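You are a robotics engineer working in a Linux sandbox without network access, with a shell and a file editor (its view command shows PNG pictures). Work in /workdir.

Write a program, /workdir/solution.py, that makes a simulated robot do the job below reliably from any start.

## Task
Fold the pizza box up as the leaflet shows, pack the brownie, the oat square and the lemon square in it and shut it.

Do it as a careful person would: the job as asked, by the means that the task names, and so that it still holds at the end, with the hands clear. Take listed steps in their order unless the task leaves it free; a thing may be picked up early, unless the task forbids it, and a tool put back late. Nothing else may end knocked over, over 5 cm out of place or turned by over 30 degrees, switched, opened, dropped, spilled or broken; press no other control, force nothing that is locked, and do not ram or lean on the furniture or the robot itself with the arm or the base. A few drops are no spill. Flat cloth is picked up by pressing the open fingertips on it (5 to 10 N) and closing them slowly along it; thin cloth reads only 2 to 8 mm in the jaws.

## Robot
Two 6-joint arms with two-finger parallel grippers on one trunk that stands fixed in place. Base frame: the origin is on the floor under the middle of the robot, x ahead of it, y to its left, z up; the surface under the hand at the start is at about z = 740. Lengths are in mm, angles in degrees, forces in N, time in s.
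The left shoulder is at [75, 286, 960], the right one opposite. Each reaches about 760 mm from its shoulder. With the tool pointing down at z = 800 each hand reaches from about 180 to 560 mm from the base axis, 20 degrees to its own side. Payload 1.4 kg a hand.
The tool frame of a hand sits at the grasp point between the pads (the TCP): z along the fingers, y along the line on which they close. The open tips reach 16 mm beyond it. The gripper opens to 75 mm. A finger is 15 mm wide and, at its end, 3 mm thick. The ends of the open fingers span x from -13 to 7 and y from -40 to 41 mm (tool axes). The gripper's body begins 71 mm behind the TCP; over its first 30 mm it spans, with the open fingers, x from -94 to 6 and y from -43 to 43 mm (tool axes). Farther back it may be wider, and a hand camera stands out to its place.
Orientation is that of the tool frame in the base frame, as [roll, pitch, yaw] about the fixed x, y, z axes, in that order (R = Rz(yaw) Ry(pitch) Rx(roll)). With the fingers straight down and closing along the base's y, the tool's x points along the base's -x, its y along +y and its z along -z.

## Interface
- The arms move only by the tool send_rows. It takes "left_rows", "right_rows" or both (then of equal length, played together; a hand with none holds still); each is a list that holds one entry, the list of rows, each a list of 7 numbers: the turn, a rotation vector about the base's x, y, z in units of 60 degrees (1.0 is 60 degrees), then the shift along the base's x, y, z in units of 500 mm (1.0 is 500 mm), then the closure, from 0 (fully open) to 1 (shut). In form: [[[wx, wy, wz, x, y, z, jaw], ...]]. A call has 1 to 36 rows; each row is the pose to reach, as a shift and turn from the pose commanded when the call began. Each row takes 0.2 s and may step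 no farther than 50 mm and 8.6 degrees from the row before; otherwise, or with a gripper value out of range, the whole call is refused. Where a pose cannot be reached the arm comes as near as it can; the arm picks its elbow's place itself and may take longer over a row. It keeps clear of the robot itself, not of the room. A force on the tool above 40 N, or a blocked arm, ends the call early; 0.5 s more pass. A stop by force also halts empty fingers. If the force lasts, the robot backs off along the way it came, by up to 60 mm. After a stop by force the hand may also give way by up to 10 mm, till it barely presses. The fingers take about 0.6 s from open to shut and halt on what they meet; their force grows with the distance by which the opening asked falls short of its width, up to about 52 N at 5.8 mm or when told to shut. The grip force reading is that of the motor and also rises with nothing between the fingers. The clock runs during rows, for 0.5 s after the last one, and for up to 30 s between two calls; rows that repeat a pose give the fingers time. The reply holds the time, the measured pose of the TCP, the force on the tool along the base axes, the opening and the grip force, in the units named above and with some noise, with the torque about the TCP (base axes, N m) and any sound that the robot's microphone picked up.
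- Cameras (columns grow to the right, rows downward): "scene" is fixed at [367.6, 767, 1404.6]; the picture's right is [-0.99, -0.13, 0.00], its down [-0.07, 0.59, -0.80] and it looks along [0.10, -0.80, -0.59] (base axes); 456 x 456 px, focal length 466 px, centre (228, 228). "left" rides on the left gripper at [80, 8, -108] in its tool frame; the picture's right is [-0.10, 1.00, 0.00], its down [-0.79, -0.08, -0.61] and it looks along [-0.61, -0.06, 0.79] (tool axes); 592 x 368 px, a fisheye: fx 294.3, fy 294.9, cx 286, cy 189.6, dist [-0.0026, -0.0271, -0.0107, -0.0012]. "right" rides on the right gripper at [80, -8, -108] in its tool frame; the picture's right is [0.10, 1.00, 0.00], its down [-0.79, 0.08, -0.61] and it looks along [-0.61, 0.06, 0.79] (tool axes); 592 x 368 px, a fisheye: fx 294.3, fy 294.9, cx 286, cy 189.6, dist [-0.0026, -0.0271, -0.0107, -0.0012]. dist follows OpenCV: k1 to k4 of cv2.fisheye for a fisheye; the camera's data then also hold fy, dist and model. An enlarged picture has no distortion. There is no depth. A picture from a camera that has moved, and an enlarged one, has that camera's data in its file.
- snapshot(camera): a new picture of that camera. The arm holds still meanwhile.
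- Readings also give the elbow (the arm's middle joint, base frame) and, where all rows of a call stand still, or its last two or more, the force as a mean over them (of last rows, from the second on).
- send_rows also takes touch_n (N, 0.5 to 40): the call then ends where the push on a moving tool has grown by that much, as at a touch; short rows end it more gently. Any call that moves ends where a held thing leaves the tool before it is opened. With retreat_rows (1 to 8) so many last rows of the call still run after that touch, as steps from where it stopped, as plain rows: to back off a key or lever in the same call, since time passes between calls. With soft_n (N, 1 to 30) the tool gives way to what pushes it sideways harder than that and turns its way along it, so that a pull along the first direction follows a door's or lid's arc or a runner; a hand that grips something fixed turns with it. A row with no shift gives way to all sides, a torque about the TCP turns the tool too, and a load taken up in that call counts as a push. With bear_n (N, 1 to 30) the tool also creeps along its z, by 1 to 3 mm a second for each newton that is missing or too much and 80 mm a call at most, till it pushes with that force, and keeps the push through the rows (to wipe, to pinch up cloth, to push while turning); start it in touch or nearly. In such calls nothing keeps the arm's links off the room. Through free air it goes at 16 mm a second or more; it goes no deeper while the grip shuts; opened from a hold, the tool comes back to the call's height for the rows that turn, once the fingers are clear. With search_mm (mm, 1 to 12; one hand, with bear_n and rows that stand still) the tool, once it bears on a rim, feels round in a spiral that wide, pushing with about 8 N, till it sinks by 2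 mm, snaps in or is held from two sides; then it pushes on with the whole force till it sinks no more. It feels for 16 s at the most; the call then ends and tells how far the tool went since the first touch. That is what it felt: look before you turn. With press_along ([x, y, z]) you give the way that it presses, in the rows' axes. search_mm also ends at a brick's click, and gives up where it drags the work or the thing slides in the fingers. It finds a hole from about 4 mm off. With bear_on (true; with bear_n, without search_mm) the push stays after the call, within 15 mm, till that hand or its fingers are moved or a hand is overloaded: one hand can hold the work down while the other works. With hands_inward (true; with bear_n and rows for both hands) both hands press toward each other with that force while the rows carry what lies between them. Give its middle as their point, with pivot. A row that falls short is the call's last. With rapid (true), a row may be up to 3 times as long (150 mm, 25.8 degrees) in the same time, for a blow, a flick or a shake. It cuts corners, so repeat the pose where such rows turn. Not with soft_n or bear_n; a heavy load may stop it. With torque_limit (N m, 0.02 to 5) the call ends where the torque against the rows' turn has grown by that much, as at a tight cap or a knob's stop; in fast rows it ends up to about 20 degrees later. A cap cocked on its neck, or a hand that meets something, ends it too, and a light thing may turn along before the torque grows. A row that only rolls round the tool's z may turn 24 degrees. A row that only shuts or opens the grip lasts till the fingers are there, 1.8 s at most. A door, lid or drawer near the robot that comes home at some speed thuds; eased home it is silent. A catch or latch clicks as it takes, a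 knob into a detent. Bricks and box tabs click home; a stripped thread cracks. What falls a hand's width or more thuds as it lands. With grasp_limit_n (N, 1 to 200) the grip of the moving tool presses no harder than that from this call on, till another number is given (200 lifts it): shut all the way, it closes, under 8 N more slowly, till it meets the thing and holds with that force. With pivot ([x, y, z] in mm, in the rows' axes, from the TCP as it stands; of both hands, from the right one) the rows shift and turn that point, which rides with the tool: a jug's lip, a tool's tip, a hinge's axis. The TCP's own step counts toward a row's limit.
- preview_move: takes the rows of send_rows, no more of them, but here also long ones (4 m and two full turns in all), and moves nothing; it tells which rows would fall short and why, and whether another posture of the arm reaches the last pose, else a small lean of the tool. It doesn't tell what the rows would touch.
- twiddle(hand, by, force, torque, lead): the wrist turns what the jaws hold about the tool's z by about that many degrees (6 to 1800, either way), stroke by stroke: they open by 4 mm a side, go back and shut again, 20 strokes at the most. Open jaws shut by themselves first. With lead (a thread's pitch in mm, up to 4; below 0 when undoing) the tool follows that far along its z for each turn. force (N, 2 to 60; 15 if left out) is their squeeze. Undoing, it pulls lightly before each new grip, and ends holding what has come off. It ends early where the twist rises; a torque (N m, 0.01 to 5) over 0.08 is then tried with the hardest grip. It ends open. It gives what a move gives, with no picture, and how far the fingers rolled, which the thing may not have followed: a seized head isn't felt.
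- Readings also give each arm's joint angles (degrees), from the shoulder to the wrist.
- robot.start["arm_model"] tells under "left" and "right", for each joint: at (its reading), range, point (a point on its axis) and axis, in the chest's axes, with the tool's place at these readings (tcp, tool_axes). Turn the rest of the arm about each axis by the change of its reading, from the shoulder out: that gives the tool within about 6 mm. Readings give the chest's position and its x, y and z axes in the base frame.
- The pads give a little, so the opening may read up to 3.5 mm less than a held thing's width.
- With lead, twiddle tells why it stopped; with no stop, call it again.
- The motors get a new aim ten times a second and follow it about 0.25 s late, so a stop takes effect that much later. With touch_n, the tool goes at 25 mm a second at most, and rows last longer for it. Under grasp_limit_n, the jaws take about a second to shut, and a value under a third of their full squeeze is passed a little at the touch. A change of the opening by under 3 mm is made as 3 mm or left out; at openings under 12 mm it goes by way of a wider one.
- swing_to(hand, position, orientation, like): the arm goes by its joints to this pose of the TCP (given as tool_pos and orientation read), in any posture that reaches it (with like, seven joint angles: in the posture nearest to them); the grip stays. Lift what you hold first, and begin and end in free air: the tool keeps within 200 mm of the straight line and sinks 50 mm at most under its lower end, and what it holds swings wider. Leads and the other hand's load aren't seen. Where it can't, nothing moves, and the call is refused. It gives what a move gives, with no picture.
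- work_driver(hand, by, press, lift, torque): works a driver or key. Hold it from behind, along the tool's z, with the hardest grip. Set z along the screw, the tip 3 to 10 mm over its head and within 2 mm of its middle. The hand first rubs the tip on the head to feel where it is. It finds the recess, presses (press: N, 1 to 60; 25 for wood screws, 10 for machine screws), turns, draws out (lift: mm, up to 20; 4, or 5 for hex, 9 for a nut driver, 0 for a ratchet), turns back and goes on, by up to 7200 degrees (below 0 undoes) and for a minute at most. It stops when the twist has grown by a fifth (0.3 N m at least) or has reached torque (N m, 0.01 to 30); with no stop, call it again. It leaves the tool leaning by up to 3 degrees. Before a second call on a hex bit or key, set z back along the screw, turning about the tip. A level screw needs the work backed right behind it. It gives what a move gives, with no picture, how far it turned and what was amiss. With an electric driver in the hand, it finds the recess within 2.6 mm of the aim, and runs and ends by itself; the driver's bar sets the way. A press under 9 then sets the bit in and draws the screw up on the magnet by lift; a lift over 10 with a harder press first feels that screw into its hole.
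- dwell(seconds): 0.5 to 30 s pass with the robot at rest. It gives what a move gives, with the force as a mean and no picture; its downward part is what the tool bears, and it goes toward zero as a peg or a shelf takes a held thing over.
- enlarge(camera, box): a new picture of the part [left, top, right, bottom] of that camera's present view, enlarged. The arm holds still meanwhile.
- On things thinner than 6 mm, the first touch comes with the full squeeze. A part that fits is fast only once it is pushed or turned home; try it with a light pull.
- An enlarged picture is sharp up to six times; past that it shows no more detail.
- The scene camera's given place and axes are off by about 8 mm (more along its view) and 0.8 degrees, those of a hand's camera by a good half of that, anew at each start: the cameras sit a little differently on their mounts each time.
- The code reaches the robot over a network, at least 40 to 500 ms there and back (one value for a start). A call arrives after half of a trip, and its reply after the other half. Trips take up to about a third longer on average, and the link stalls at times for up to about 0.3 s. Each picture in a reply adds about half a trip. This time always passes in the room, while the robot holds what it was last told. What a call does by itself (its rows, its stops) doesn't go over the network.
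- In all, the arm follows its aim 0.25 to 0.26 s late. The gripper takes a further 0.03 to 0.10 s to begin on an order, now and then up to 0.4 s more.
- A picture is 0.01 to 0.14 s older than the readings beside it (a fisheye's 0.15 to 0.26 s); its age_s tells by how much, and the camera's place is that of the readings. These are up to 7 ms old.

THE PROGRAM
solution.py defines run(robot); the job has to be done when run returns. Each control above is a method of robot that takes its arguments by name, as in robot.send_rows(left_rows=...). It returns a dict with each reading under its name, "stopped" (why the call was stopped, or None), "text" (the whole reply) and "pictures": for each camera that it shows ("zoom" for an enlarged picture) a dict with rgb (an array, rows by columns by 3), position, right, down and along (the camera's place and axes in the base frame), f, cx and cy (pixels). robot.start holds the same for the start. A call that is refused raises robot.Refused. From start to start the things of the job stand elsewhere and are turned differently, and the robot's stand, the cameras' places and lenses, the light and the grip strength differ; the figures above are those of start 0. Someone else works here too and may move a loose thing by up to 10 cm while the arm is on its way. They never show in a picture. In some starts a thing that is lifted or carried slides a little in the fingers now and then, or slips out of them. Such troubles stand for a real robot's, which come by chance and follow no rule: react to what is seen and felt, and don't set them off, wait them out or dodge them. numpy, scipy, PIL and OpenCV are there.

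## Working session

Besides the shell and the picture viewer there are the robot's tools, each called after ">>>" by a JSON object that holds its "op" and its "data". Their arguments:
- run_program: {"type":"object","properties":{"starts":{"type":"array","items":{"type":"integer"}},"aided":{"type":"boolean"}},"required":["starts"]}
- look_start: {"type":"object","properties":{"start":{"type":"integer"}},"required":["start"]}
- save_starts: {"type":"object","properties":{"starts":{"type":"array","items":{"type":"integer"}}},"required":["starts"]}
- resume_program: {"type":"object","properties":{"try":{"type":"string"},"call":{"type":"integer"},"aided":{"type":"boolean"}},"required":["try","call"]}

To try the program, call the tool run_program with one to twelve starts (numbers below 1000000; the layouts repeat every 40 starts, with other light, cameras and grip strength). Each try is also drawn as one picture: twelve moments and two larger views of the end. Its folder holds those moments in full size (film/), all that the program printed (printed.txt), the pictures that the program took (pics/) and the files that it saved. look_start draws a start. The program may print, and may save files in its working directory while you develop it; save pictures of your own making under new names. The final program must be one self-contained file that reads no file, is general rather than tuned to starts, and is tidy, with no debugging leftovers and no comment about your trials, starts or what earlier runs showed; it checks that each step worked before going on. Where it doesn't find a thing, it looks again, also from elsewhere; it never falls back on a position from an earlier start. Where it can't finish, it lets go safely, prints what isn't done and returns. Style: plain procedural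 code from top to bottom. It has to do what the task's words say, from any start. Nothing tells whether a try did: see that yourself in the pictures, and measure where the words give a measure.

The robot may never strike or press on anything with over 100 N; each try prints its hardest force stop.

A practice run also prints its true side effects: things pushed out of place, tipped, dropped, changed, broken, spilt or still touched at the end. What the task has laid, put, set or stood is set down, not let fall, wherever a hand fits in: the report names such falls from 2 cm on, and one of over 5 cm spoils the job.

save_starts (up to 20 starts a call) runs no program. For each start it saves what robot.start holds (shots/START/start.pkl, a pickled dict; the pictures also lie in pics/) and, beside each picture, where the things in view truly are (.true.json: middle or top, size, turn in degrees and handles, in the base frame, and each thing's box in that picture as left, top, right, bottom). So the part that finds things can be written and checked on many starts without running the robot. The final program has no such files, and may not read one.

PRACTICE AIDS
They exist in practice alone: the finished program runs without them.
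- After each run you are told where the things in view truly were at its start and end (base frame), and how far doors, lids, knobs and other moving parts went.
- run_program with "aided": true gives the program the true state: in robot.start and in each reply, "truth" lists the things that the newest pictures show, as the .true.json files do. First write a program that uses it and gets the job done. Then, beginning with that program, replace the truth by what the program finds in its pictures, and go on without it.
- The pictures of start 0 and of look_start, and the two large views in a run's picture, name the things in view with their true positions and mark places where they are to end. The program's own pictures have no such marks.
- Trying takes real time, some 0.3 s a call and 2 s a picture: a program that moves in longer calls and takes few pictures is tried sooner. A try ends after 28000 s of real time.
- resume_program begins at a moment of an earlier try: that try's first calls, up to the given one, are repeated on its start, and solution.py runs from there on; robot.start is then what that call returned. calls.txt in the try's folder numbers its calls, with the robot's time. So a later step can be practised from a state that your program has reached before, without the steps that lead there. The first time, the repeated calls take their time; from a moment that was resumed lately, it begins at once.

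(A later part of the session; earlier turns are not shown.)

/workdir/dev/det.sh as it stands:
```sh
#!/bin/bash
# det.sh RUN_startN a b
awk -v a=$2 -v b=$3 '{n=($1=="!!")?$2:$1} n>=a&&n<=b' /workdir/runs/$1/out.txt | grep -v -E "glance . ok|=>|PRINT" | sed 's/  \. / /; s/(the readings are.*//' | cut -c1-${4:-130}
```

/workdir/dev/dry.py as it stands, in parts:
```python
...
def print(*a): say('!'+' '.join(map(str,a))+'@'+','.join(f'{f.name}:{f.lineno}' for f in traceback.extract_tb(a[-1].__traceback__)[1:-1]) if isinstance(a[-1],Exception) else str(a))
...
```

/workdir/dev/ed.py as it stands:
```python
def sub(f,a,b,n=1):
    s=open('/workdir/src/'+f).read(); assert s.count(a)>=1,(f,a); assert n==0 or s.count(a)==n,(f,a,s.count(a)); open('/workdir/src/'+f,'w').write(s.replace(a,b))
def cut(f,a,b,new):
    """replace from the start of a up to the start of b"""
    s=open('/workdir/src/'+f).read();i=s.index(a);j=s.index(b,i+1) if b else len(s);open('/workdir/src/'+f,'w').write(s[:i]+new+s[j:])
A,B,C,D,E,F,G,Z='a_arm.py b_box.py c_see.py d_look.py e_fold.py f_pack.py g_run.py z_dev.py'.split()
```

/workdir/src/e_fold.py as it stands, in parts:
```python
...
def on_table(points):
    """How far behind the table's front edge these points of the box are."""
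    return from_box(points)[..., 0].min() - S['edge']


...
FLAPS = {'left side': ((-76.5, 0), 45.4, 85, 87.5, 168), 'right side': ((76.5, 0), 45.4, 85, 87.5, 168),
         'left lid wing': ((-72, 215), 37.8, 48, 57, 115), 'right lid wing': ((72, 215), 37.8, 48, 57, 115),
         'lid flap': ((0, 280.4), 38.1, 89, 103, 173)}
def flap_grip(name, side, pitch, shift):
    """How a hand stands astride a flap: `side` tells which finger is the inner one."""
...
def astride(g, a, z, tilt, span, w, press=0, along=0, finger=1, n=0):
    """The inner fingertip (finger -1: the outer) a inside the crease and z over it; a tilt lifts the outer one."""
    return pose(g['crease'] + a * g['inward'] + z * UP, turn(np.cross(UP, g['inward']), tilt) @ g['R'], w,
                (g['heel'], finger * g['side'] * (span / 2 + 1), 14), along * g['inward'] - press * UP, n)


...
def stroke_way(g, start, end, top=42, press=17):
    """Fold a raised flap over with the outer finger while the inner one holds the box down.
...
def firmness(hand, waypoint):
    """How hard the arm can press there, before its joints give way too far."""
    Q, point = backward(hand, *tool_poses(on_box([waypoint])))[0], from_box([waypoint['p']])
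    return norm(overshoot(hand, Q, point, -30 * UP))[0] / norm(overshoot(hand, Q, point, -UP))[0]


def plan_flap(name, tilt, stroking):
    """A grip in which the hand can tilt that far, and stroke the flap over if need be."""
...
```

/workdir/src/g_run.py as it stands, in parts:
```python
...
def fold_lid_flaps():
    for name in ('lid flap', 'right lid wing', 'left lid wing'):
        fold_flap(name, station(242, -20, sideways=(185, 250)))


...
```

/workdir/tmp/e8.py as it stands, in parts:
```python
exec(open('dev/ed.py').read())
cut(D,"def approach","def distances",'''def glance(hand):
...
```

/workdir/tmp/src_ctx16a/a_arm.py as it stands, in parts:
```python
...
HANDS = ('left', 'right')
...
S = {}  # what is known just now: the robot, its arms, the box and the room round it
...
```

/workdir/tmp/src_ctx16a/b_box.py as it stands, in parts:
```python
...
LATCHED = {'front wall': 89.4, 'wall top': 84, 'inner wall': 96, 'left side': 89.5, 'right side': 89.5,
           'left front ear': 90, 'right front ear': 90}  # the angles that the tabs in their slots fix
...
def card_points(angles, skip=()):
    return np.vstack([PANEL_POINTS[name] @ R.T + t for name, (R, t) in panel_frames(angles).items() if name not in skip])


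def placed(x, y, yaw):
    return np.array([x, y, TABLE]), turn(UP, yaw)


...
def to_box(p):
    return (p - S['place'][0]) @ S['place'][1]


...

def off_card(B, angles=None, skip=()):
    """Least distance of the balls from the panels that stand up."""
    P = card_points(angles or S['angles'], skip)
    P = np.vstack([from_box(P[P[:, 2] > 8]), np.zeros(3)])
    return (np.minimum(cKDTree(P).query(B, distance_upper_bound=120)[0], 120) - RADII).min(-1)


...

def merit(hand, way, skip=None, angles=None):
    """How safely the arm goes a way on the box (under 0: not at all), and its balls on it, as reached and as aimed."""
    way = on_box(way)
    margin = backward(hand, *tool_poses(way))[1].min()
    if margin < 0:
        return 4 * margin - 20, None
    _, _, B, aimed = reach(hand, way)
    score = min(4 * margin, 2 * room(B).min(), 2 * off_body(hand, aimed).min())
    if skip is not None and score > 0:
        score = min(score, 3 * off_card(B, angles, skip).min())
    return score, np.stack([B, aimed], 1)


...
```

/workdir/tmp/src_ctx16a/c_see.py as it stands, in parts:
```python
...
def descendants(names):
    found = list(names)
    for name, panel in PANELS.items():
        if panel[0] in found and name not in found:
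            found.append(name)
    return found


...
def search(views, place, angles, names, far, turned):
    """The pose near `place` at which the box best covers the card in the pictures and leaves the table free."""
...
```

```bash
cd /workdir && python3 dev/sum2.py 073 1-5 | sed 's/{\([a-z]*[0-9-]*\)}/\1/g' | cut -c1-1100
```

```text
[41] |1@47 47l ls35 66l ls55 73l {ls74,lfe-0,lbe-0} 80l {ls88,lfe-15,lbe-15} 88l rs12 98l rs38 116l 120!40N rs48 125l rs58 132l {rs74,rfe-0,rbe-0} 139l {rs88,rfe-13,rbe-14} |2@147 D 154l {ls85,lfe90/85} D 177r BAD.80d-1,0,1{rs85,rfe2/86} 191r {rs83,rfe91} 205l {ls87,lbe84} 218l {ls85,lbe90} D D {ls84/76} 245r {ls84/76,rs86,rbe85} |3@257 D 264l {fw17,wt1,iw0,ls83/88,lfe90/85} 271r clickclick |4@290 D 298l lf67 320l lf103 329l rlw0 339l rlw13 349l rlw57 367l BAD.50d17,0,1{lf106/84,llw54} |5@392 D {lf106/84} D {lf106/84} 406r BAD.81d1,-0,-0{bw42/36,l0/8,lf107/84}
[42] |1@46 46l ls38 65l ls42 D 79r ls44 87r ls55 94r {ls73,lfe-1,lbe-1} 101r {ls83,lfe-1,lbe-1} D 117l {ls87,lfe-11,lbe-11} 125l rs41 143l rs56 150l {rs74,rfe-0,rbe-0} 157l {rs87,rfe-10,rbe-10} |2@165 D 172l {ls86,lfe87} 187r {rs86,rfe84} 202l {ls86,lbe84} D 223r {rs84,rbe85} |3@235 D {lfe82/87} 242l {fw18,wt1,iw1} 249r clickclick |4@268 D 276l lf6 286l lf65 308l lf77 315l lf104 324l BAD.33d16,1,0{lf104/80,rlw59} BAD.36d14,-3,1{lf101/80,rlw59} BAD.31d3,-1,0{lf102/80,rlw66/59} BAD.52d15,0,1{lf103/80,rlw66/59} 357l BAD.50d21,-4,1{lf109/78,llw55,rlw65/59} |5@380 D {lf109/78} D {lf109/78} 394r BAD.68d1,-2,-0{bw43/36,l0/10,lf109/79}
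[43] |1@46 46l ls11 57l ls38 75l ls57 82l {ls75,lfe-1,lbe-1} 89l {ls87,lfe-9,lbe-10} 97l rs5 107l rs37 125l rs59 132l {rs77,rfe1,rbe1} 139l {rs87,rfe-11,rbe-11} |2@147 D 154l BAD.84d-0,1,0{ls87,lfe94/89} D 177r {lfe94/89,rs85,rfe87} 191l {ls86,lbe87} D 212l(9) BAD.85d-1,-0,-0{rs92/87,rbe88} |3@225 225l {fw18,wt1,iw0} 233r clickclick |4@253 D 261l lf11 271l BAD.71d2,-0,0{lf73/65} 293l lf103 302l rlw10 312l BAD.71d-0,0,-1{rlw62/57} 334l {llw55,rlw62/56} |5@358 D 365r BAD.81d-1,1,-1{bw42/36,l4/9}
[44] |1@46 46l ls39 65l ls56 72l {ls74,lfe-0,lbe-0} 79l {ls88,lfe-14,lbe-15} 87l rs37 105l rs55 112l {rs75,rfe0,rbe0} 119l 123!40N {rs77,rfe-0,rbe0} 128l {rs89,rfe-17,rbe-18} |2@136 D 143l {ls86,lfe81/86} 158l BAD.85d0,0,-0{ls85,lfe96/90} D {lfe96/90} 178r(9) {lfe96/90,rs85,rfe87} 192l {ls87,lfe96/90,lbe85} D {lfe96/90} 213r {lfe95/90,rs86,rbe85} |3@225 225l {fw18,wt1,iw0,lfe95/89} D {lfe95/89} 239r clickclick |4@258 D 266l BAD.69d1,-1,-0{lf2/7} 276l lf49 298l lf57 305l lf76 312l lf103 321l rlw13 331l BAD.52d1,-1,0{rlw62/57} D 362l BAD.37d17,-3,1{lf109/84,llw56/51} {lf103/84,llw51} |5@386 D {lf103/84} 393r BAD.74d1,0,-1{bw43/35,l0/9,lf103/84}
[46] |1@47 47l ls38 66l ls58 73l {ls75,lfe0,lbe0} 82l {ls88,lfe-16,lbe-16} 90l rs0 100l rs9 110l rs39 128l rs60 135l {rs78,rfe-1,rbe-1} 142l 146!40N {rs78,rfe-3,rbe-3} 151l {rs90,rfe-22,rbe-22} |2@159 D 166l {ls87,lfe88} D 189r {rs86,rfe87} 203l {ls88,lbe88} D 224r {rs86,rbe87} |3@236 D {lfe82/87} 243l {fw18,wt1,iw0} D {lfe80/86} 257r clickclick |4@275 D 283l lf6 293l lf63 315l lf76 322l lf103 331l rlw10 341l rlw57 363l BAD.81d-1,0,-0{llw62/56} |5@387 D 394r BAD.76d0,2,-1{bw42/36,l4/10}
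[47] |1@46 D D 61r ls0 74r ls0 84r ls0 94r ls0 104r ls0 114r ls0 124r ls3 134r ls38 152r ls53 159r {ls72,lfe-0,lbe-0} 166r {ls82,lfe-1,lbe-1} D 183l rs5 193l rs37 211l rs56 218l {rs74,rfe-1,rbe-1} 225l {rs86,rfe-7,rbe-8} |2@233 D 240l {ls82,lfe86} 255r {rs86,rfe80} 270l {ls82,lbe84} D {lfe81/86} 291r {lfe81/86,rs84,rbe84} |3@303 303l {fw18,wt1,iw1} D {lfe80/86} 317r 328!the inner wall is not down {fw51,wt49,iw36,lfe80/86} D {lfe79/86} 340r clickclick |4@356 D 364l {lf11/6} 374l lf65 396l lf75 403l lf103 412l rlw13 422l rlw59 442l BAD.54d13,-0,0{lf103/86,llw64/56} |5@466 D {lf102/86} D {lf102/86} 480r BAD.75d3,-2,-0{wt84/79,bw41/34,l0/9,lf102/86}
[50] |1@46 46l BAD.86d-2,-1,0{ls-4/3} 57l ls35 75l ls59 82l {ls77,lfe-1,lbe-1} 89l {ls88,lfe-13,lbe-13} 97l rs35 115l rs57 122l {rs74,rfe-1,rbe-1} 129l 133!40N {rs74,rfe-1,rbe-1} 138l 142!40N {rs80,rfe-3,rbe-3} 147l 151!40N {rs80,rfe-3,rbe-3} 156l {rs83,rfe-6,rbe-6} D 171l 175!40N {rs85,rfe-7,rbe-7} |2@180 D 187l BAD.81d1,-0,-0{ls86,lfe96/88} D {lfe96/88} 210r {lfe96/88,rs85,rfe88} D {lfe96/88} 231l {ls86,lfe96/88,lbe85} 244r {lfe96/88,rs85,rbe88} |3@257 257l {fw18,wt1,iw0,lfe96/87} D {lfe96/87} 271r clickclick |4@290 D 298l BAD.82d1,0,-0{lf10/2} 308l lf5 D 325l lf66 347l lf76 354l lf104 363l rlw0 373l rlw10 383l BAD.67d1,-1,-0{rlw68/62} 407l BAD.77d-1,0,-0{llw64/56,rlw68/62} |5@431 D {llw64/56} 438r BAD.78d0,1,-1{wt84/79,bw41/36,l4/9,llw62/56}
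[51] |1@46 46l ls39 65l ls58 72l {ls75,lfe0,lbe0} 79l {ls88,lfe-16,lbe-16} 87l rs38 105l rs58 112l {rs76,rfe0,rbe0} 119l {rs88,rfe-17,rbe-17} |2@127 D 134l {ls88,lfe85} D 157r BAD.79d0,-1,0{rs83,rfe2/86} 171r BAD.57d0,0,-0{rs83,rfe3/91} 185r {rs81,rfe94} 199l {ls86,lfe80/85,lbe84} D {lfe80/85} 220l(9) 224!the arm would meet the robot's body BAD.78d0,0,-0{lfe80/85,rs81,rbe-10/-17} 228l(4) 231!the arm would meet the robot's body {lfe80/85,rs81,rbe-17} D {lfe79/85} D {lfe79/85} 250l 254!the arm would meet the robot's body {rs81,rbe-17} D {lfe80/85} D D 280l(7) {rs83,rbe86} |3@293 293l {fw17,wt1,iw0,ls77/89} D {lfe79/85} 308r clickclick |4@327 D 335l lf9 345l lf46 363l lf64 373l lf78 380l lf104 389l rlw8 399l rlw62 424l BAD.61d13,-2,-0{lf104/84,llw56} |5@448 D {lf104/84} D {lf104/84} 462r BAD.68d2,2,-1{wt84/76,iw96/103,bw43/36,l0/9,lf104/84}
[52] |1@46 46l ls32 65l ls39 D 81r ls41 90r ls54 97r {ls73,lfe-1,lbe-1} 104r {ls85,lfe-5,lbe-6} 112r {ls88,lfe-11,lbe-12} D 128l BAD.82d-1,6,0{rs-4/5} 138l rs33 156l rs54 163l {rs76,rfe0,rbe0} 170l {rs88,rfe-13,rbe-14} |2@178 D D D 199l(-99) {ls87,lfe86} D 222r BAD.79d-0,-1,-0{rs86,rfe2/85} 236r BAD.71d1,-0,0{rs83,rfe2/90} 250r {rs82,rfe93} D 271l {ls86,lfe80/86,lbe86} 284r {lfe79/86,rs87,rbe85} |3@297 D {lfe78/85} 304l {fw17,wt1,iw1,ls83/89,lfe78/85} 311r clickclick 329!40N |4@334 D 341l BAD.80d1,1,0{lf19/8} 352l lf73 370l lf103 379l rlw11 389l rlw57 D 419l llw47 442l llw60 |5@452 D 460r {wt84/79,bw35,l9}
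[54] |1@47 47l ls38 66l ls54 73l {ls74,lfe-0,lbe-0} 80l {ls87,lfe-14,lbe-14} 88l rs6 98l rs35 116l rs54 123l BAD.52d-3,3,-0{rs74,rfe-20/-0,rbe-0} 132l {rs88,rfe-12,rbe-12} |2@140 D 147l {ls85,lfe86} 163r {rs87,rfe84} 178l {ls88,lbe84} D 199r(9) {rs85,rbe85} |3@211 D {lfe81/86} 218l {fw18,wt1,iw1} 225r clickclick {wt84/93,iw96/86} |4@246 D {wt84/93,iw96/86} 254l BAD.82d1,0,0{wt84/93,iw96/86,lf10/1} 264l {wt84/93,iw96/86,lf73} 286l {wt84/93,iw96/86,lf103} 295l {wt84/93,iw96/86,rlw12} 305l {wt84/93,iw96/86,rlw60} 330l {wt84/93,iw96/86,llw55} |5@352 D {wt84/93,iw96/86} 359r BAD.73d-1,2,0{wt84/90,iw96/89,bw43/36,l0/9}
```

```bash
cd /workdir && bash dev/det.sh 073_start41 367 392 140; echo; bash dev/det.sh 073_start42 324 352 140 | grep -v " l [0-9-]*,[0-9-]*,[0-9-]* e.*| *[0-9,-]* $"; echo; bash dev/det.sh 073_start46 363 387 140| grep -v " l [0-9-]*,[0-9-]*,[0-9-]* e.*| *[0-9,-]* $"
```

```text
367 look l q0.63 d1,1,-0 rlw60/57 | 234,191,-87 
367 planned left score 20 n1 cpu1 t975 237,187,-88
370  l -91,215,2 e1,2,2 F0,1,-20 w50.4 | 234,191,-87 
371  l -71,215,3 e-2,2,2 F1,1,-18 w38.5 | 234,192,-87 
372  l -70,215,3 e-2,2,2 F3,1,-20 w38.5 | 234,192,-87 
373  l -69,215,3 e-1,-1,-0 F3,1,-14 w34.6 | 234,192,-87 llw36
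374  l -69,215,3 e-1,1,1 F-1,1,-18 w50.0 | 234,192,-87 llw12
375  l -69,215,3 e-6,2,2 F1,1,-16 w50.8 | 234,192,-87 llw9
376  l -70,215,3 e-3,2,2 F3,1,-18 w35.3 | 234,191,-87 
377  l -69,215,3 e-1,-1,0 F1,1,-14 w34.9 | 234,191,-87 llw56
378  l -69,215,3 e0,1,1 F-1,1,-19 w50.4 | 234,191,-87 llw24
379  l -69,215,3 e-5,2,2 F1,1,-15 w51.1 | 234,191,-87 llw18
380  l -70,215,3 e-2,2,3 F3,1,-17 w34.2 | 234,191,-87 
381  l -69,215,3 e0,-1,0 F1,1,-14 w33.1 | 234,191,-87 llw71
382  l -69,215,3 e2,5,1 F-0,0,-16 w50.0 | 235,191,-87 llw33 lf97
383  l -64,215,3 e-8,7,2 F1,0,-15 w51.1 | 235,191,-87 
384  l -65,215,3 e-4,6,2 F3,0,-17 w31.7 | 235,191,-87 
!! 385 stopped in row 13 (left hand): the held thing left the tool; the commanded pose is now the measured one
!! 386 stopped in row 1 (left hand): the held thing left the tool; the commanded pose is now the measured one
387  l -64,215,3 e4,11,3 F2,1,-15 w22.0 | 238,190,-87 llw99 lf86
388  l -64,215,3 e3,21,0 F1,-1,-14 w49.7 | 238,190,-87 llw54 lf69
389  l -47,215,62 e2,-1,-3 F-1,-1,7 w74.9 | 225,185,-87 lf84
392 look BAD l q0.50 d17,0,1 lf106/84 llw58/54 | 225,185,-87 
392 ===== raising the back wall and the lid cpu93
392 drag 243,180,-86 -> 365,150,-90

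324 look l q0.83 d0,-2,1 lf103/104 | 235,188,-91 
324 planned left score 19 n1 cpu1 t929 236,183,-90
330  l 69,201,3 e1,4,2 F-3,1,-12 w35.2 | 235,187,-91 rlw34
331  l 69,201,3 e2,2,2 F0,1,-15 w50.6 | 235,187,-91 rlw12
332  l 69,201,3 e5,2,1 F-0,1,-17 w51.4 | 235,187,-91 rlw10
334  l 69,201,3 e1,5,3 F-1,2,-11 w31.8 | 235,187,-91 lf101 rlw59
335  l 69,201,3 e1,16,2 F-0,-0,-13 w49.4 | 235,187,-91 lf86 rlw27
336  l 69,201,3 e4,13,1 F0,-0,-16 w50.4 | 235,187,-91 rlw20
338  l 69,201,3 e1,18,2 F-2,-0,-12 w30.8 | 236,188,-91 lf82 rlw72
339  l 69,201,3 e1,25,3 F-0,-1,-15 w49.8 | 236,188,-91 lf70 rlw35
340  l 64,201,3 e9,22,1 F0,-1,-16 w50.8 | 236,188,-91 lf84
341  l 65,201,3 e5,22,2 F-2,-1,-14 w30.0 | 236,188,-91 rlw38
!! 342 stopped in row 10 (left hand): the held thing left the tool; the commanded pose is now the measured one
!! 343 stopped in row 5 (left hand): the held thing left the tool; the commanded pose is now the measured one
344  l 64,201,3 e0,34,-2 F-5,-1,-7 w21.2 | 239,181,-90 lf75 rlw112
345  l 64,201,3 e1,34,1 F-0,-2,-16 w49.1 | 240,181,-90 lf52 rlw59
346  l 47,201,62 e-5,-3,-9 F1,0,4 w75.0 | 219,184,-88 lf80
349 look BAD l q0.33 d16,1,0 lf104/80 rlw60/59 | 219,184,-88 
351 look BAD l q0.36 d14,-3,1 lf101/80 rlw60/59 | 219,184,-88 

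363 look l q0.59 d-1,1,-1 rlw60/57 | 237,225,-89 
363 planned left score 20 n1 cpu1 t983 238,225,-90
369  l -69,215,3 e-1,0,-0 F3,1,-13 w35.0 | 237,226,-88 llw36
370  l -69,215,3 e-3,2,2 F-1,1,-18 w50.5 | 237,226,-88 llw11
371  l -69,215,3 e-5,1,1 F1,1,-16 w50.9 | 237,226,-88 llw7
373  l -69,215,3 e-2,1,1 F2,1,-14 w34.2 | 238,226,-88 llw57
374  l -69,215,3 e-1,2,1 F-1,1,-17 w50.2 | 238,226,-88 llw25
375  l -69,215,3 e-5,3,2 F1,1,-17 w51.3 | 238,226,-88 llw21
377  l -69,215,3 e0,2,-1 F2,1,-14 w31.9 | 238,226,-88 llw75 lf102
378  l -69,215,3 e1,7,1 F-0,0,-15 w49.8 | 238,225,-88 llw37 lf97
380  l -65,215,3 e-2,8,2 F2,1,-18 w27.4 | 238,226,-88 llw44
!! 381 stopped in row 2 (left hand): the held thing left the tool; the commanded pose is now the measured one
382  l -64,215,3 e6,12,-3 F4,0,-8 w21.3 | 246,215,-87 t1 llw110 l-2
383  l -64,215,3 e6,21,-0 F1,-1,-13 w49.4 | 251,219,-88 t1 llw56
384  l -47,215,62 e1,-3,-5 F-1,-1,6 w74.9 | 234,224,-91 l0
387 look BAD l q0.81 d-1,0,-0 llw62/56 | 234,224,-91 
387 ===== raising the back wall and the lid cpu96
387 drag 234,223,-91 -> 365,165,-90
```

```bash
cd /workdir && bash dev/det.sh 073_start47 574 593 150; echo; bash dev/det.sh 073_start51 565 578 150; echo; bash dev/det.sh 073_start44 549 572 150; echo; bash dev/det.sh 073_start46 501 516 150; echo; bash dev/det.sh 073_start42 500 517 150
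```

```text
574  l -72,-30,75 e3,-13,-5 F4,0,0 w32.6 r 72,-30,75 e3,-7,-8 F-4,-0,0 w30.0 | 366,152,-87 rlw99
575  l -126,-43,118 e0,1,0 F-2,-1,2 w32.2 r 132,-41,110 e-1,1,-1 F3,-0,2 w28.9 | 366,154,-88 l72 rlw87
578 look BAD r q0.82 d-0,0,-0 wt84/79 bw91/89 l71/72 lf101/86 lbe79/90 llw89/87 rbe79/90 rlw89/87 | 366,154,-88 bw89
578 planned right score 23 n1 cpu1 t1463 368,153,-88
582  l -14,-24,86 e-0,-5,-2 F1,-0,-4 w0.7 | 366,154,-88 l75
583  l -14,-24,86 e-0,-5,-2 F1,-0,-4 w0.7 | 366,154,-88 
585  r 10,-66,75 e4,-4,0 F-3,6,-4 w0.0 | 367,154,-88 l80 lf79
586  l -14,-28,68 e0,8,14 F4,-3,-15 w0.7 | 367,154,-88 
587  l -14,-28,68 e-1,8,13 F4,-3,-19 w0.7 | 367,154,-88 
588  r 10,-103,117 e0,1,-1 F2,-3,3 w0.0 | 367,154,-88 l87 lf28
589  l -14,-30,51 e-2,3,6 F2,-2,-17 w0.4 | 367,154,-88 lf3
591  l -14,-30,121 e1,1,-0 F-0,0,1 w0.7 | 366,153,-88 lf18
593 look l q0.83 d2,-1,0 wt84/79 bw93/89 l85/88 lf20/20 lbe78/90 llw89/88 rbe78/90 rlw89/88 | 366,153,-88 lf20
593 end t1507 cpu485 366,153,-88 

567 look BAD l q0.61 d-3,-1,-2 wt84/76 iw96/103 bw89/89 l72/71 lf105/85 llw89/87 rlw89/87 | 365,158,-86 bw89
567 planned right score 22 n1 cpu1 t1416 364,155,-87
570  l -14,-23,88 e-1,-6,-5 F0,-0,-4 w0.0 | 365,158,-86 l75
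571  l -14,-23,87 e-1,-5,-4 F1,-0,-4 w0.0 | 365,158,-86 
573  r 10,-66,75 e2,-3,1 F-2,5,-3 w0.0 | 365,158,-86 l78 lf81
574  l -14,-28,68 e-1,-3,-6 F0,-0,-7 w0.0 | 365,158,-86 l85 lf43
575  r 10,-103,117 e-2,-1,-1 F1,-1,2 w0.0 | 365,158,-86 
576  l -14,-30,51 e-1,1,6 F2,-1,-15 w0.0 | 365,158,-86 l88 lf2
578  l -14,-30,121 e1,2,-2 F-0,-0,0 w0.0 | 365,158,-86 lf10

551 look BAD l q0.67 d-1,-1,-1 bw87/87 l71/73 lf103/84 llw89/87 rlw89/87 | 384,153,-84 bw87
551 planned left score 26 n1 cpu1 t1364 381,150,-84
555  r 14,-21,94 e2,-5,-8 F-1,0,-3 w0.0 | 384,153,-84 l76
556  r 14,-23,87 e1,-2,-1 F-2,0,-4 w0.0 | 384,153,-84 
557  r 14,-23,157 e-1,-2,-1 F0,-0,1 w0.0 | 384,153,-84 
559 look BAD r q0.70 d0,1,-0 bw90/88 l76/77 lf103/84 llw89/87 rlw89/87 | 384,153,-84 bw88
559 planned right score 20 n1 cpu0 t1395 383,153,-84
563  l -14,-26,78 e3,-1,3 F1,-0,-4 w0.0 | 384,153,-84 
564  l -14,-26,78 e4,-1,3 F1,0,-4 w0.0 | 384,153,-84 
566  r 10,-66,75 e3,-6,1 F-3,9,-5 w0.0 | 384,153,-84 l80 lf78
567  l -14,-28,68 e3,8,12 F3,-1,-11 w0.0 | 384,153,-84 
568  l -14,-28,68 e3,8,11 F3,-1,-15 w0.0 | 384,153,-84 
569  r 10,-103,117 e-1,0,-0 F1,-2,2 w0.0 | 384,154,-84 l86 lf34
570  l -14,-30,51 e2,3,5 F2,0,-15 w0.0 | 384,154,-84 l88 lf8
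572  l -14,-30,121 e2,-0,1 F-0,-0,0 w0.0 | 384,153,-84 lf27

501 look r q0.76 d-1,2,0 bw91/90 l69/69 lf99/100 llw89/87 rlw89/88 | 357,169,-87 bw90
501 planned right score 22 n1 cpu0 t1274 357,169,-87
505  l -14,-22,90 e3,-3,-3 F0,0,-3 w0.4 | 357,169,-87 l72
506  l -14,-23,87 e2,-1,-2 F1,-0,-4 w0.4 | 357,169,-87 
508  r 10,-66,75 e3,2,-1 F-1,4,-1 w0.0 | 363,170,-85 l75 lf114
509  l -14,-28,68 e2,6,-11 F-0,-1,-5 w0.4 | 363,170,-85 llw88 l88 lf103
510  r 10,-103,117 e1,-1,-1 F0,-1,2 w0.0 | 363,170,-85 
511  l -14,-30,51 e1,11,-3 F1,-1,-13 w0.4 | 363,170,-85 l92
513  l -14,-30,121 e1,-1,-0 F-0,0,1 w0.4 | 363,170,-85 
515 look l q0.68 d-4,1,1 bw90/90 l89/92 lf99/103 llw89/88 rlw89/88 | 363,170,-85 
516 end t1333 cpu138 363,170,-85 

!! 500 stopped in row 6 (right hand): the held thing left the tool; the commanded pose is now the measured one
501  l -132,-41,110 e1,-0,-2 F-2,-1,1 w29.2 r 132,-41,110 e0,1,1 F2,-1,2 w29.8 | 380,150,-86 rlw87
506 look BAD l q0.63 d-2,-4,-1 bw85/76 l76/71 lf109/79 llw89/87 rbe84/89 rlw89/87 | 380,150,-86 lbe90
506 planned right score 26 n1 cpu1 t1359 379,143,-87
509  l -14,-23,88 e0,-3,-5 F0,0,-3 w0.0 | 380,150,-86 l75
510  l -14,-23,87 e1,-3,-5 F0,0,-3 w0.0 | 380,150,-86 
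!! 511 right hand out of reach, approached as far as the arm can: row 17 (row 17: the arm would meet the other arm; short by 5.0 mm and 1.0 degrees)
512  r 10,-104,188 e6,6,-1 F0,-2,1 w0.0 | 380,150,-86 
513  l -14,-23,157 e-2,-1,-3 F-1,-0,1 w0.0 | 380,150,-86 
517 look BAD l q0.70 d-3,-2,0 bw91/76 l76/76 lf43/78 llw89/87 rbe83/90 rlw90/87 | 380,150,-86 rbe90
517 end t1399 cpu141 380,150,-86 
```

```bash
cd /workdir && cat > tmp/t83.py <<'E'
import re,glob,sys
for d in sorted(glob.glob('/workdir/runs/%s_*'%sys.argv[1])):
    cur=None;out=[]
    for l in open(d+'/out.txt'):
        if '=>' in l or '=====' in l:
            if cur and len(cur)>8: out.append(' '.join(cur))
            cur=[l.split()[3][0]] if 'lid wing' in l else None
        elif cur is not None:
            m=re.match(r'\d+   \. (\w) (-?\d+),(-?\d+),(-?\d+) e(-?\d+),(-?\d+),(-?\d+) F\S+ w(\S+)',l)
            if m:
                if len(cur)==1: cur.append(m[1]+m[3]+':')
                x=re.search(r' lf(-?\d+)',l.split('|')[1]);w=re.search(r' [lr]lw(-?\d+)',l.split('|')[1])
                cur.append(m[6]+(f'[{x[1]}]' if x else '')+(f'<{w[1]}>' if w and int(w[1])>80 else ''))
    print(d[-2:],' || '.join(out))
E
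python3 tmp/t83.py 073 | cut -c1-420
```

```text
41 r l201: -3 -2 -1 -1 -1 3 5 6<85> 7 5 5 6<113> 6 0 || l l215: 2 2 2 -1 1 2 2 -1 1 2 2 -1 5[97] 7 6 11[86]<99> 21[69] -1[84]
42 r l201: 2 2 3 4 2 2 2 5[101] 16[86] 13 14 18[82] 25[70] 22[84] 22 34[75]<112> 34[52] -3[80] || l l215: 3 2 2 -0 1 3 3 0 2 3 3 1[79] 4[74] 6[80] 6 5[70]<109> 6[50] 1[78]
43 r l201: 1 1 2 2 1 1 1 2 2 1 2 3<84> 3 1 2 5<112> 4 -0 || l l215: 2 1 2 -1 1 1 1 -2 0 1 2 -1 2[100] 4 5 11<107> 17 -2[102]
44 r l201: 1 0 1 2 -0 -0 -0 1 0 3 4 6<83> 5 4 4 7<112> 6 -6 || l l30: -2 -5 0 3 2 3 -0 2 3 3 -1 1 2 1 1 5[97] 7 7 10[88]<104> 21[66] -2[84]
46 r l201: 1 1 0 1 0 -1 1 1 0 6 6 7<86> 6 4 5 8<113> 6 1 || l l215: 3 3 3 0 2 1 2 1 2 3 3 2[102] 7[97] 7 8 12<110> 21 -3
47 r l201: 2 2 2 2 1 1 2 4 3 5 6 8<111> 6 -5 || l l201: 2 2 2 -0 1 1 1 4[100] 9[110] 10[103] 9 11[100] 22[86] 22 22 22<105> 28 -2
50 r l201: 3 2 2 3 2 1 2 3 3 2 3 5<82> 4 5 4 5<115> 4 -6 || l l215: 1 1 1 -1 2 2 1 -0 1 2 1 -1 7[95] 8 7 11<109> 18 -3
51 r l201: 0 0 0 1 -1 -0 0 0 0 0 1 1 1 7 6 9<112> 7 -5 || l l215: -0 0 0 -1 1 0 0 -3 -1 1 0 -2 1[100] 3 2 10[91]<105> 21[81] -0[84]
52 r l201: 1 2 2 3 1 -1 1 3 3 1 4 6<86> 5 2 3 5<112> 6 -2 || l r0: -2 -3 1 4 3 3 0 3 2 3 0 2 3 2 0 2 3 2 1<93> 2 -1
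54 r l201: 4 4 4 4 2 3 3 5 4 2 4 5 3 7 7 11<113> 9 -2 || l l215: 3 3 3 0 2 4 2 -0 2 4 4 0 5[98] 7 6 9<108> 16 1
```

```bash
cd /workdir && cat > tmp/t84.py <<'E'
import sys
sys.argv=['x','6-5','1']
exec(open('/workdir/dev/dry.py').read())
S['angles'].update(LATCHED);S['angles'].update({'left back ear':88,'right back ear':88})
def table(name,tilt,stroking):
    L,_,_,end=FLAPS[name][1:];rows=[]
    for pitch,shift,side in product((0,12,-12,24,-24),(0,-14,14,-25,25),(1,-1)):
        g=flap_grip(name,side,pitch,shift);lift,fold,back=stroke_way(g,70,end)
        way=[astride(g,7,60,6,L+13,L+13),astride(g,7,1.5,-5,L+13,L+13,17)]+([astride(g,6,1.5,tilt,L,L,17)] if tilt else [])+((lift+fold)[::-4]+back[-3::2])*stroking
        for hand in HANDS:
            sc,B=merit(hand,way)
            if sc>0: rows.append(f"{hand[0]}p{pitch}s{shift}:{sc:.0f}/c{off_card(B[:,0],None,[name]).min():.0f}/f{firmness(hand,way[2]):.0f}")
    sys.stdout.write(f'{name} {tilt} {stroking} '+' '.join(rows)+'\n')
for pl in [(242,185,-90)]:
  S['place']=placed(*pl)
  S['angles'].update({'lid flap':103,'left lid wing':0,'right lid wing':0})
  for n in('right lid wing','left lid wing'): table(n,51,False)
  S['angles'].update({'lid flap':60})
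  for n in('right lid wing','left lid wing'): table(n,51,False)
  S['angles'].update({'lid flap':60,'left lid wing':57,'right lid wing':57})
  table('lid flap',0,True)
  table('lid flap',51,False)
E
timeout 100 python3 tmp/t84.py 2>&1 | cut -c1-900
```

```text
[1] 383,165,-89 e225 t0 cpu0
right lid wing 51 False lp0s0:21/c-6/f17 lp0s-14:21/c0/f17 lp0s14:21/c-13/f18 lp0s-25:21/c-7/f16 lp0s25:21/c-18/f18 lp12s14:16/c-9/f18 lp12s25:16/c-16/f18 lp-12s0:24/c-27/f16 lp-12s-14:24/c-16/f16 lp-12s14:24/c-25/f17 lp-12s-25:24/c-5/f15 lp-12s25:24/c-27/f17 lp-24s0:24/c-30/f14 lp-24s-14:24/c-24/f14 lp-24s14:24/c-36/f14 lp-24s-25:24/c-26/f13 lp-24s25:24/c-33/f15
left lid wing 51 False lp0s0:21/c-6/f18 lp0s-14:21/c-13/f18 lp0s14:21/c0/f17 lp0s-25:21/c-18/f19 lp0s25:10/c-7/f17 lp-12s0:24/c-27/f19 lp-12s-14:24/c-25/f20 lp-12s14:24/c-16/f19 lp-12s-25:24/c-27/f21 lp-12s25:24/c-5/f18 lp-24s0:24/c-35/f19 lp-24s-14:24/c-27/f20 lp-24s14:24/c-29/f19 lp-24s-25:24/c-34/f21 lp-24s25:24/c-26/f18
right lid wing 51 False lp0s0:21/c-9/f17 lp0s-14:21/c0/f17 lp0s14:21/c-21/f18 lp0s-25:21/c-7/f16 lp0s25:21/c-18/f18 lp12s14:16/c-9/f18 lp12s25:16/c-20/f18 lp-12s0:24/c-27/f16 lp-12s-14:24/c-16/f16 lp-12s14:24/c-25/f17 lp-12s-25:24/c-7/f15 lp-12s25:24/c-29/f17 lp-24s0:24/c-33/f14 lp-24s-14:24/c-32/f14 lp-24s14:24/c-36/f14 lp-24s-25:24/c-26/f13 lp-24s25:24/c-40/f15
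left lid wing 51 False lp0s0:21/c-9/f18 lp0s-14:21/c-21/f18 lp0s14:21/c0/f17 lp0s-25:21/c-18/f19 lp0s25:10/c-7/f17 lp-12s0:24/c-27/f19 lp-12s-14:24/c-25/f20 lp-12s14:24/c-16/f19 lp-12s-25:24/c-27/f21 lp-12s25:24/c-5/f18 lp-24s0:24/c-35/f19 lp-24s-14:24/c-27/f20 lp-24s14:24/c-29/f19 lp-24s-25:24/c-34/f21 lp-24s25:24/c-26/f18
lid flap 0 True lp0s0:36/c-23/f17 lp0s0:16/c-23/f19 lp0s-14:36/c-24/f17 lp0s-14:24/c-24/f19 lp0s14:36/c-24/f17 lp0s14:7/c-24/f19 lp0s-25:36/c-25/f18 lp0s-25:30/c-24/f19 lp0s25:36/c-24/f17 lp12s0:30/c-29/f16 lp12s-14:30/c-28/f17 lp12s14:30/c-29/f16 lp12s-25:30/c-29/f17 lp12s-25:4/c-28/f20 lp12s25:30/c-28/f16 lp-12s0:34/c-26/f18 lp-12s0:39/c-26/f18 lp-12s-14:39/c-25/f18 lp-12s-14:39/c-26/f18 lp-12s14:27/c-26/f18 lp-12s14:34/c-25/f18 lp-12s-25:39/c-26/f19 lp-12s-25:39/c-25/f18 lp-12s25:22/c-25/f18 lp-12s25:28/c-26/f18 lp24s0:5/c-20/f16 lp24s14:5/c-28/f16 lp24s25:5/c-27/f15 lp-24s0:5/c-26/f20 lp-24s0:40/c-26/f17 lp-24s-14:14/c-27/f20 lp-24s-14:40/c-26/f17 lp-24s14:40/c-27/f17 lp-24s-25:21/c-26/f20 lp-24s-25:20/c-26/f17 lp-24s25:40/c-26/f16
lid flap 51 False lp0s0:21/c-20/f9 lp0s0:16/c-20/f10 lp0s-14:21/c-21/f9 lp0s-14:21/c-21/f10 lp0s14:21/c-21/f9 lp0s14:7/c-21/f11 lp0s-25:21/c-21/f9 lp0s-25:21/c-21/f10 lp0s25:21/c-21/f9 lp12s0:16/c-25/f9 lp12s-14:16/c-30/f9 lp12s14:16/c-24/f9 lp12s-25:16/c-28/f10 lp12s-25:4/c-24/f12 lp12s25:16/c-24/f9 lp-12s0:24/c-28/f9 lp-12s0:24/c-28/f9 lp-12s-14:24/c-27/f9 lp-12s-14:24/c-28/f9 lp-12s14:24/c-28/f9 lp-12s14:24/c-27/f9 lp-12s-25:24/c-28/f9 lp-12s-25:24/c-27/f9 lp-12s25:22/c-27/f9 lp-12s25:24/c-28/f9 lp-24s0:5/c-28/f10 lp-24s0:24/c-28/f9 lp-24s-14:14/c-30/f10 lp-24s-14:24/c-29/f9 lp-24s14:24/c-29/f9 lp-24s-25:21/c-28/f10 lp-24s-25:22/c-29/f9 lp-24s25:24/c-28/f9
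```

```bash
cd /workdir && cat >> tmp/t84.py <<'E'
S['angles'].update({'lid flap':103,'left lid wing':0,'right lid wing':12})
for t in(32,51):
  sc,h,g=plan_flap('right lid wing',t,False);sys.stdout.write(f"{sc} {h} {g['crease']} {g['R'].round(2).tolist()}\n")
  L=g['length'];way=[astride(g,7,60,6,L+13,L+13),astride(g,7,1.5,-5,L+13,L+13,17),astride(g,6,1.5,t,L,L,17)]
  sc,B=merit(h,way);sys.stdout.write(f"{sc} {off_card(B[:,0],None,['right lid wing'])} {merit(h,way,['right lid wing'])[0]}\n")
  sys.stdout.write(str(to_box(B[2,0,:10]).round())+'\n')
E
timeout 100 python3 tmp/t84.py 2>&1 | tail -n 24| cut -c1-200; sed -n 232,245p src/e_fold.py
```

```text
-6.851690494737682 left [ 72.  240.    1.5] [[0.0, -1.0, 0.0], [-1.0, 0.0, 0.0], [0.0, 0.0, -1.0]]
34.104131135238504 [15.17708179 20.95576247 -1.35797091] -4.073912716959905
[[ 62. 240.   8.]
 [ 47. 248.  25.]
 [ 28. 255.  48.]
 [ 24. 290.  53.]
 [ 20. 322.  57.]
 [ 97. 240.  30.]
 [ 88. 248.  51.]
 [ 76. 255.  78.]
 [ 73. 290.  83.]
 [ 71. 322.  89.]]
-0.4315587539999355 left [ 72.  229.    1.5] [[0.0, -1.0, 0.0], [-1.0, 0.0, 0.0], [0.0, 0.0, -1.0]]
20.57236086252601 [ 5.08617919 21.2095374   0.3746656 ] 1.12399680155562
[[ 61. 229.   6.]
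 [ 41. 237.  18.]
 [ 16. 244.  33.]
 [ 11. 279.  36.]
 [  5. 311.  39.]
 [ 87. 229.  38.]
 [ 71. 237.  55.]
 [ 51. 244.  77.]
 [ 47. 279.  81.]
 [ 43. 311.  86.]]
    plans, (L, _, _, end) = [(-99,)], FLAPS[name][1:]
    for pitch, shift, side in product((0, 12, -12, 24, -24), (0, -14, 14, -25, 25), (1, -1)):
        oddity = abs(pitch) / 3 + abs(shift) / 9
        if 24 - oddity > best_of(plans)[0]:
            g = flap_grip(name, side, pitch, shift)
            lift, fold, back = stroke_way(g, 70, end)
            way = [astride(g, 7, 60, 6, L + 13, L + 13), astride(g, 7, 1.5, -5, L + 13, L + 13, 17),
                   astride(g, 6, 1.5, tilt, L, L, 17)] + ((lift + fold)[::-4] + back[-3::2]) * int(stroking)
            for hand in HANDS:
                score = min(merit(hand, way, descendants([name]))[0], on_table([k['p'] for k in way]) - 15, 24)
                if tilt < 40 and score > 0:
                    score = min(score, 2.5 * (firmness(hand, way[2]) - 10))
                plans.append((score - oddity, hand, g))
    return best_of(plans)
```

```bash
cd /workdir && sed -i "s/^S\['angles'\].update(LATCHED);/S['angles'].update(LATCHED);S['angles'].update({'back wall':0,'lid':0});/" tmp/t84.py && timeout 100 python3 tmp/t84.py 2>&1 | head -7 | sed 's/l*p-24[^ ]* //g' | cut -c1-700
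```

```text
[1] 383,165,-89 e225 t0 cpu0
right lid wing 51 False lp0s0:21/c-7/f17 lp0s-14:21/c-8/f17 lp0s14:21/c-4/f18 lp0s-25:21/c-2/f16 lp0s25:21/c-12/f18 lp12s14:16/c-8/f18 lp12s25:16/c-13/f18 lp-12s0:24/c2/f16 lp-12s-14:24/c-9/f16 lp-12s14:24/c-4/f17 lp-12s-25:24/c-6/f15 lp-12s25:24/c1/f17 lp-24s25:24/c22/f15
left lid wing 51 False lp0s0:21/c-7/f18 lp0s-14:21/c-4/f18 lp0s14:21/c-8/f17 lp0s-25:21/c-12/f19 lp0s25:10/c-2/f17 lp-12s0:24/c2/f19 lp-12s-14:24/c-4/f20 lp-12s14:24/c-9/f19 lp-12s-25:24/c1/f21 lp-12s25:24/c-6/f18 lp-24s25:24/c-3/f18
right lid wing 51 False lp0s0:21/c-9/f17 lp0s-14:21/c-2/f17 lp0s14:21/c2/f18 lp0s-25:21/c-5/f16 lp0s25:21/c11/f18 lp12s14:16/c-10/f18 lp12s25:16/c-2/f18 lp-12s0:24/c6/f16 lp-12s-14:24/c0/f16 lp-12s14:24/c18/f17 lp-12s-25:24/c3/f15 lp-12s25:24/c27/f17 lp-24s25:24/c24/f15
left lid wing 51 False lp0s0:21/c-9/f18 lp0s-14:21/c2/f18 lp0s14:21/c-2/f17 lp0s-25:21/c12/f19 lp0s25:10/c-5/f17 lp-12s0:24/c6/f19 lp-12s-14:24/c18/f20 lp-12s14:24/c0/f19 lp-12s-25:24/c27/f21 lp-12s25:24/c3/f18 lp-24s25:24/c10/f18
lid flap 0 True lp0s0:36/c3/f17 lp0s0:16/c3/f19 lp0s-14:36/c1/f17 lp0s-14:24/c14/f19 lp0s14:36/c14/f17 lp0s14:7/c1/f19 lp0s-25:36/c6/f18 lp0s-25:30/c23/f19 lp0s25:36/c23/f17 lp12s0:30/c-11/f16 lp12s-14:30/c-2/f17 lp12s14:30/c-1/f16 lp12s-25:30/c-5/f17 lp12s-25:4/c9/f20 lp12s25:30/c9/f16 lp-12s0:34/c22/f18 lp-12s0:39/c22/f18 lp-12s-14:39/c16/f18 lp-12s-14:39/c32/f18 lp-12s14:27/c32/f18 lp-12s14:34/c16/f18 lp-12s-25:39/c14/f19 lp-12s-25:39/c40/f18 lp-12s25:22/c40/f18 lp-12s25:28/c14/f18 lp24s0:5/c-8/f16 lp24s14:5/c-12/f16 lp24s25:5/c-6/f15 lp-24s25:40/c29/f16
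lid flap 51 False lp0s0:21/c-3/f9 lp0s0:16/c-3/f10 lp0s-14:21/c-8/f9 lp0s-14:21/c9/f10 lp0s14:21/c9/f9 lp0s14:7/c-8/f11 lp0s-25:21/c1/f9 lp0s-25:21/c18/f10 lp0s25:21/c18/f9 lp12s0:16/c-11/f9 lp12s-14:16/c-7/f9 lp12s14:16/c-4/f9 lp12s-25:16/c-9/f10 lp12s-25:4/c5/f12 lp12s25:16/c5/f9 lp-12s0:24/c13/f9 lp-12s0:24/c13/f9 lp-12s-14:24/c4/f9 lp-12s-14:24/c25/f9 lp-12s14:24/c25/f9 lp-12s14:24/c4/f9 lp-12s-25:24/c2/f9 lp-12s-25:24/c34/f9 lp-12s25:22/c34/f9 lp-12s25:24/c2/f9 lp-24s25:24/c15/f9
```

```bash
cd /workdir && python3 - <<'E'
exec(open('dev/ed.py').read())
sub(G,"('lid flap', 'right lid wing', 'left lid wing')","('right lid wing', 'left lid wing', 'lid flap')")
sub(E,"""                score = min(merit(hand, way, descendants([name]))[0], on_table([k['p'] for k in way]) - 15, 24)
                if tilt < 40 and score > 0:
                    score = min(score, 2.5 * (firmness(hand, way[2]) - 10))
""","""                score, B = merit(hand, way)
                if score > 0:
                    score = min(score, 1.4 * off_card(B[:, 0], descendants([name])).min(), on_table([k['p'] for k in way]) - 15,
                                24, 2.5 * (firmness(hand, way[2]) - 10) if tilt < 40 else 24)
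""")
sub(B,"def off_card(B, angles=None, skip=()):","def off_card(B, skip=()):")
sub(B,"P = card_points(angles or S['angles'], skip)","P = card_points(S['angles'], skip)")
sub(B,"def merit(hand, way, skip=None, angles=None):","def merit(hand, way, skip=None):")
sub(B,"3 * off_card(B, angles, skip).min()","3 * off_card(B, skip).min()")
E
grep -n "merit(.*,.*,.*,.*)" src/[a-y]*.py | grep -v "def merit" | cut -c1-170; bash dev/det.sh 073_start41 512 537 170
```

```text
src/e_fold.py:36:            score = min(merit(hand, way + above)[0], on_table([k['p'] for k in way]) - 0.4 * grip['w'], 30)
src/e_fold.py:38:                score = min(score, merit(hand, [above[0], way[0]], [SIDE[s] + ' side' for s in raised_sides()])[0])
src/e_fold.py:160:    tilts = [tilt for tilt in (32, 45, 48, 51, 54, 57) if tilt < 40 or merit(hand, [astride(g, 6, 1.5, tilt, L, L, 17)])[0] > 0]
src/e_fold.py:324:        own = [(*merit(hand, sweep[::2] + release[-2:]), pitch) for pitch in (0, 10, 20)
src/e_fold.py:387:        score = min(merit(hand, ways[0] + ways[1])[0], on_table([0, -115, 0]), 30)
src/e_fold.py:455:            own.append((*merit(hand, over + arc[::4] + down), ways, (35 - pitch) / 10 + (35 - x) / 20 + (35 - tilt) / 3))
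src/f_pack.py:46:        (score, B), (holding, H) = merit(hand, pegs), merit(OTHER[hand], clamps)
src/f_pack.py:143:        score, B = merit(hand, coming + way[3::8] + [shifted(way[-1], -70 * way[-1]['R'][:, 2], F=0 * UP)])
src/f_pack.py:335:        score = min(4 * margin.min(), 2 * off_body(hand, aimed).min(), 3 * gap, merit(hand, way, ())[0], 30)
512 look l q0.61 d0,1,1 bw39/33 l0/7 lf106/84 | 378,155,-90 
512 planned both score 18 n3 cpu3 t1300 380,151,-89
518  l -103,200,111 e4,-3,-3 F0,-1,1 w35.6 r 100,199,112 e1,-4,-1 F-0,0,-1 w36.0 | 378,155,-90 
519  l -89,200,111 e-5,-3,-5 F0,1,-1 w35.6 r 86,199,112 e10,-2,-6 F1,-2,2 w36.0 | 378,155,-90 
520  l -83,198,114 e-4,-0,-3 F1,-1,1 w35.6 r 81,198,114 e7,-0,-5 F-0,-1,1 w36.0 | 378,155,-90 llw58
521  l -78,197,116 e2,-1,-2 F2,-1,1 w36.0 r 78,197,116 e2,-2,-4 F-2,-1,1 w36.0 | 378,155,-90 llw73 rlw73
522  l -76,196,116 e-1,-4,-5 F3,-2,2 w36.0 r 76,196,116 e3,-1,-3 F-2,-1,2 w36.4 | 377,153,-89 rlw74
523  l -74,196,116 e3,-4,-2 F4,-1,2 w36.0 r 74,196,116 e2,-3,-1 F-4,-0,2 w36.4 | 380,152,-90 llw84 l7 rlw91
524  l -72,196,116 e3,-3,-3 F5,-1,2 w36.0 r 72,196,116 e0,-2,-2 F-4,-1,2 w36.4 | 379,152,-90 llw91 rlw99
525  l -72,196,116 e2,-3,-3 F5,-1,1 w36.0 r 72,196,116 e-0,-1,-1 F-4,-1,2 w36.4 | 380,152,-89 
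526  l -72,180,130 e2,-2,-3 F4,-1,2 w36.0 r 72,180,130 e-2,-1,-0 F-7,1,-2 w36.4 | 377,151,-89 bw39 llw94 l9 rlw101
527  l -72,156,145 e1,-1,-1 F5,-1,3 w36.0 r 72,156,145 e-2,-1,0 F-8,2,-2 w36.4 | 377,151,-89 bw48
528  l -72,130,154 e1,-1,-2 F4,-2,2 w36.0 r 72,130,154 e-3,-1,1 F-8,2,-2 w36.4 | 376,151,-88 bw55 l14
529  l -72,105,159 e2,-1,-1 F4,-3,1 w36.0 r 72,105,159 e-2,-3,1 F-7,1,-2 w36.4 | 376,151,-88 bw61 llw97 l20 rbe87
530  l -72,76,160 e1,-1,-1 F4,-3,1 w41.0 r 72,76,160 e-4,-3,2 F-6,0,-2 w36.0 | 375,151,-88 bw69 l22 rlw105
531  l -72,50,155 e2,-5,-4 F5,-1,-2 w56.2 r 72,50,155 e-3,-2,1 F-5,-0,-3 w54.0 | 375,151,-87 bw76 llw94 l24
532  l -72,24,146 e3,-5,-1 F5,-0,-1 w64.4 r 72,24,146 e-2,-2,2 F-4,-2,-2 w66.2 | 374,151,-87 rbe89
533  l -72,3,132 e5,-6,1 F7,1,-3 w64.4 r 72,3,132 e-3,-5,1 F-1,-3,2 w66.6 | 374,151,-87 llw99 l32 rlw113
534  l -72,-11,115 e8,-12,-2 F6,0,-2 w64.4 r 72,-11,115 e-2,-10,-3 F-2,-1,1 w66.2 | 375,150,-87 llw102 l48
535  l -72,-22,96 e10,-15,1 F4,0,-2 w60.5 r 72,-22,96 e-5,-13,-2 F0,-1,2 w60.5 | 375,149,-86 llw98 l52
536  l -132,-38,130 e0,-0,-1 F-2,-1,1 w60.5 r 132,-38,130 e-1,1,1 F3,-1,3 w60.5 | 377,155,-87 llw56 rbe85
```

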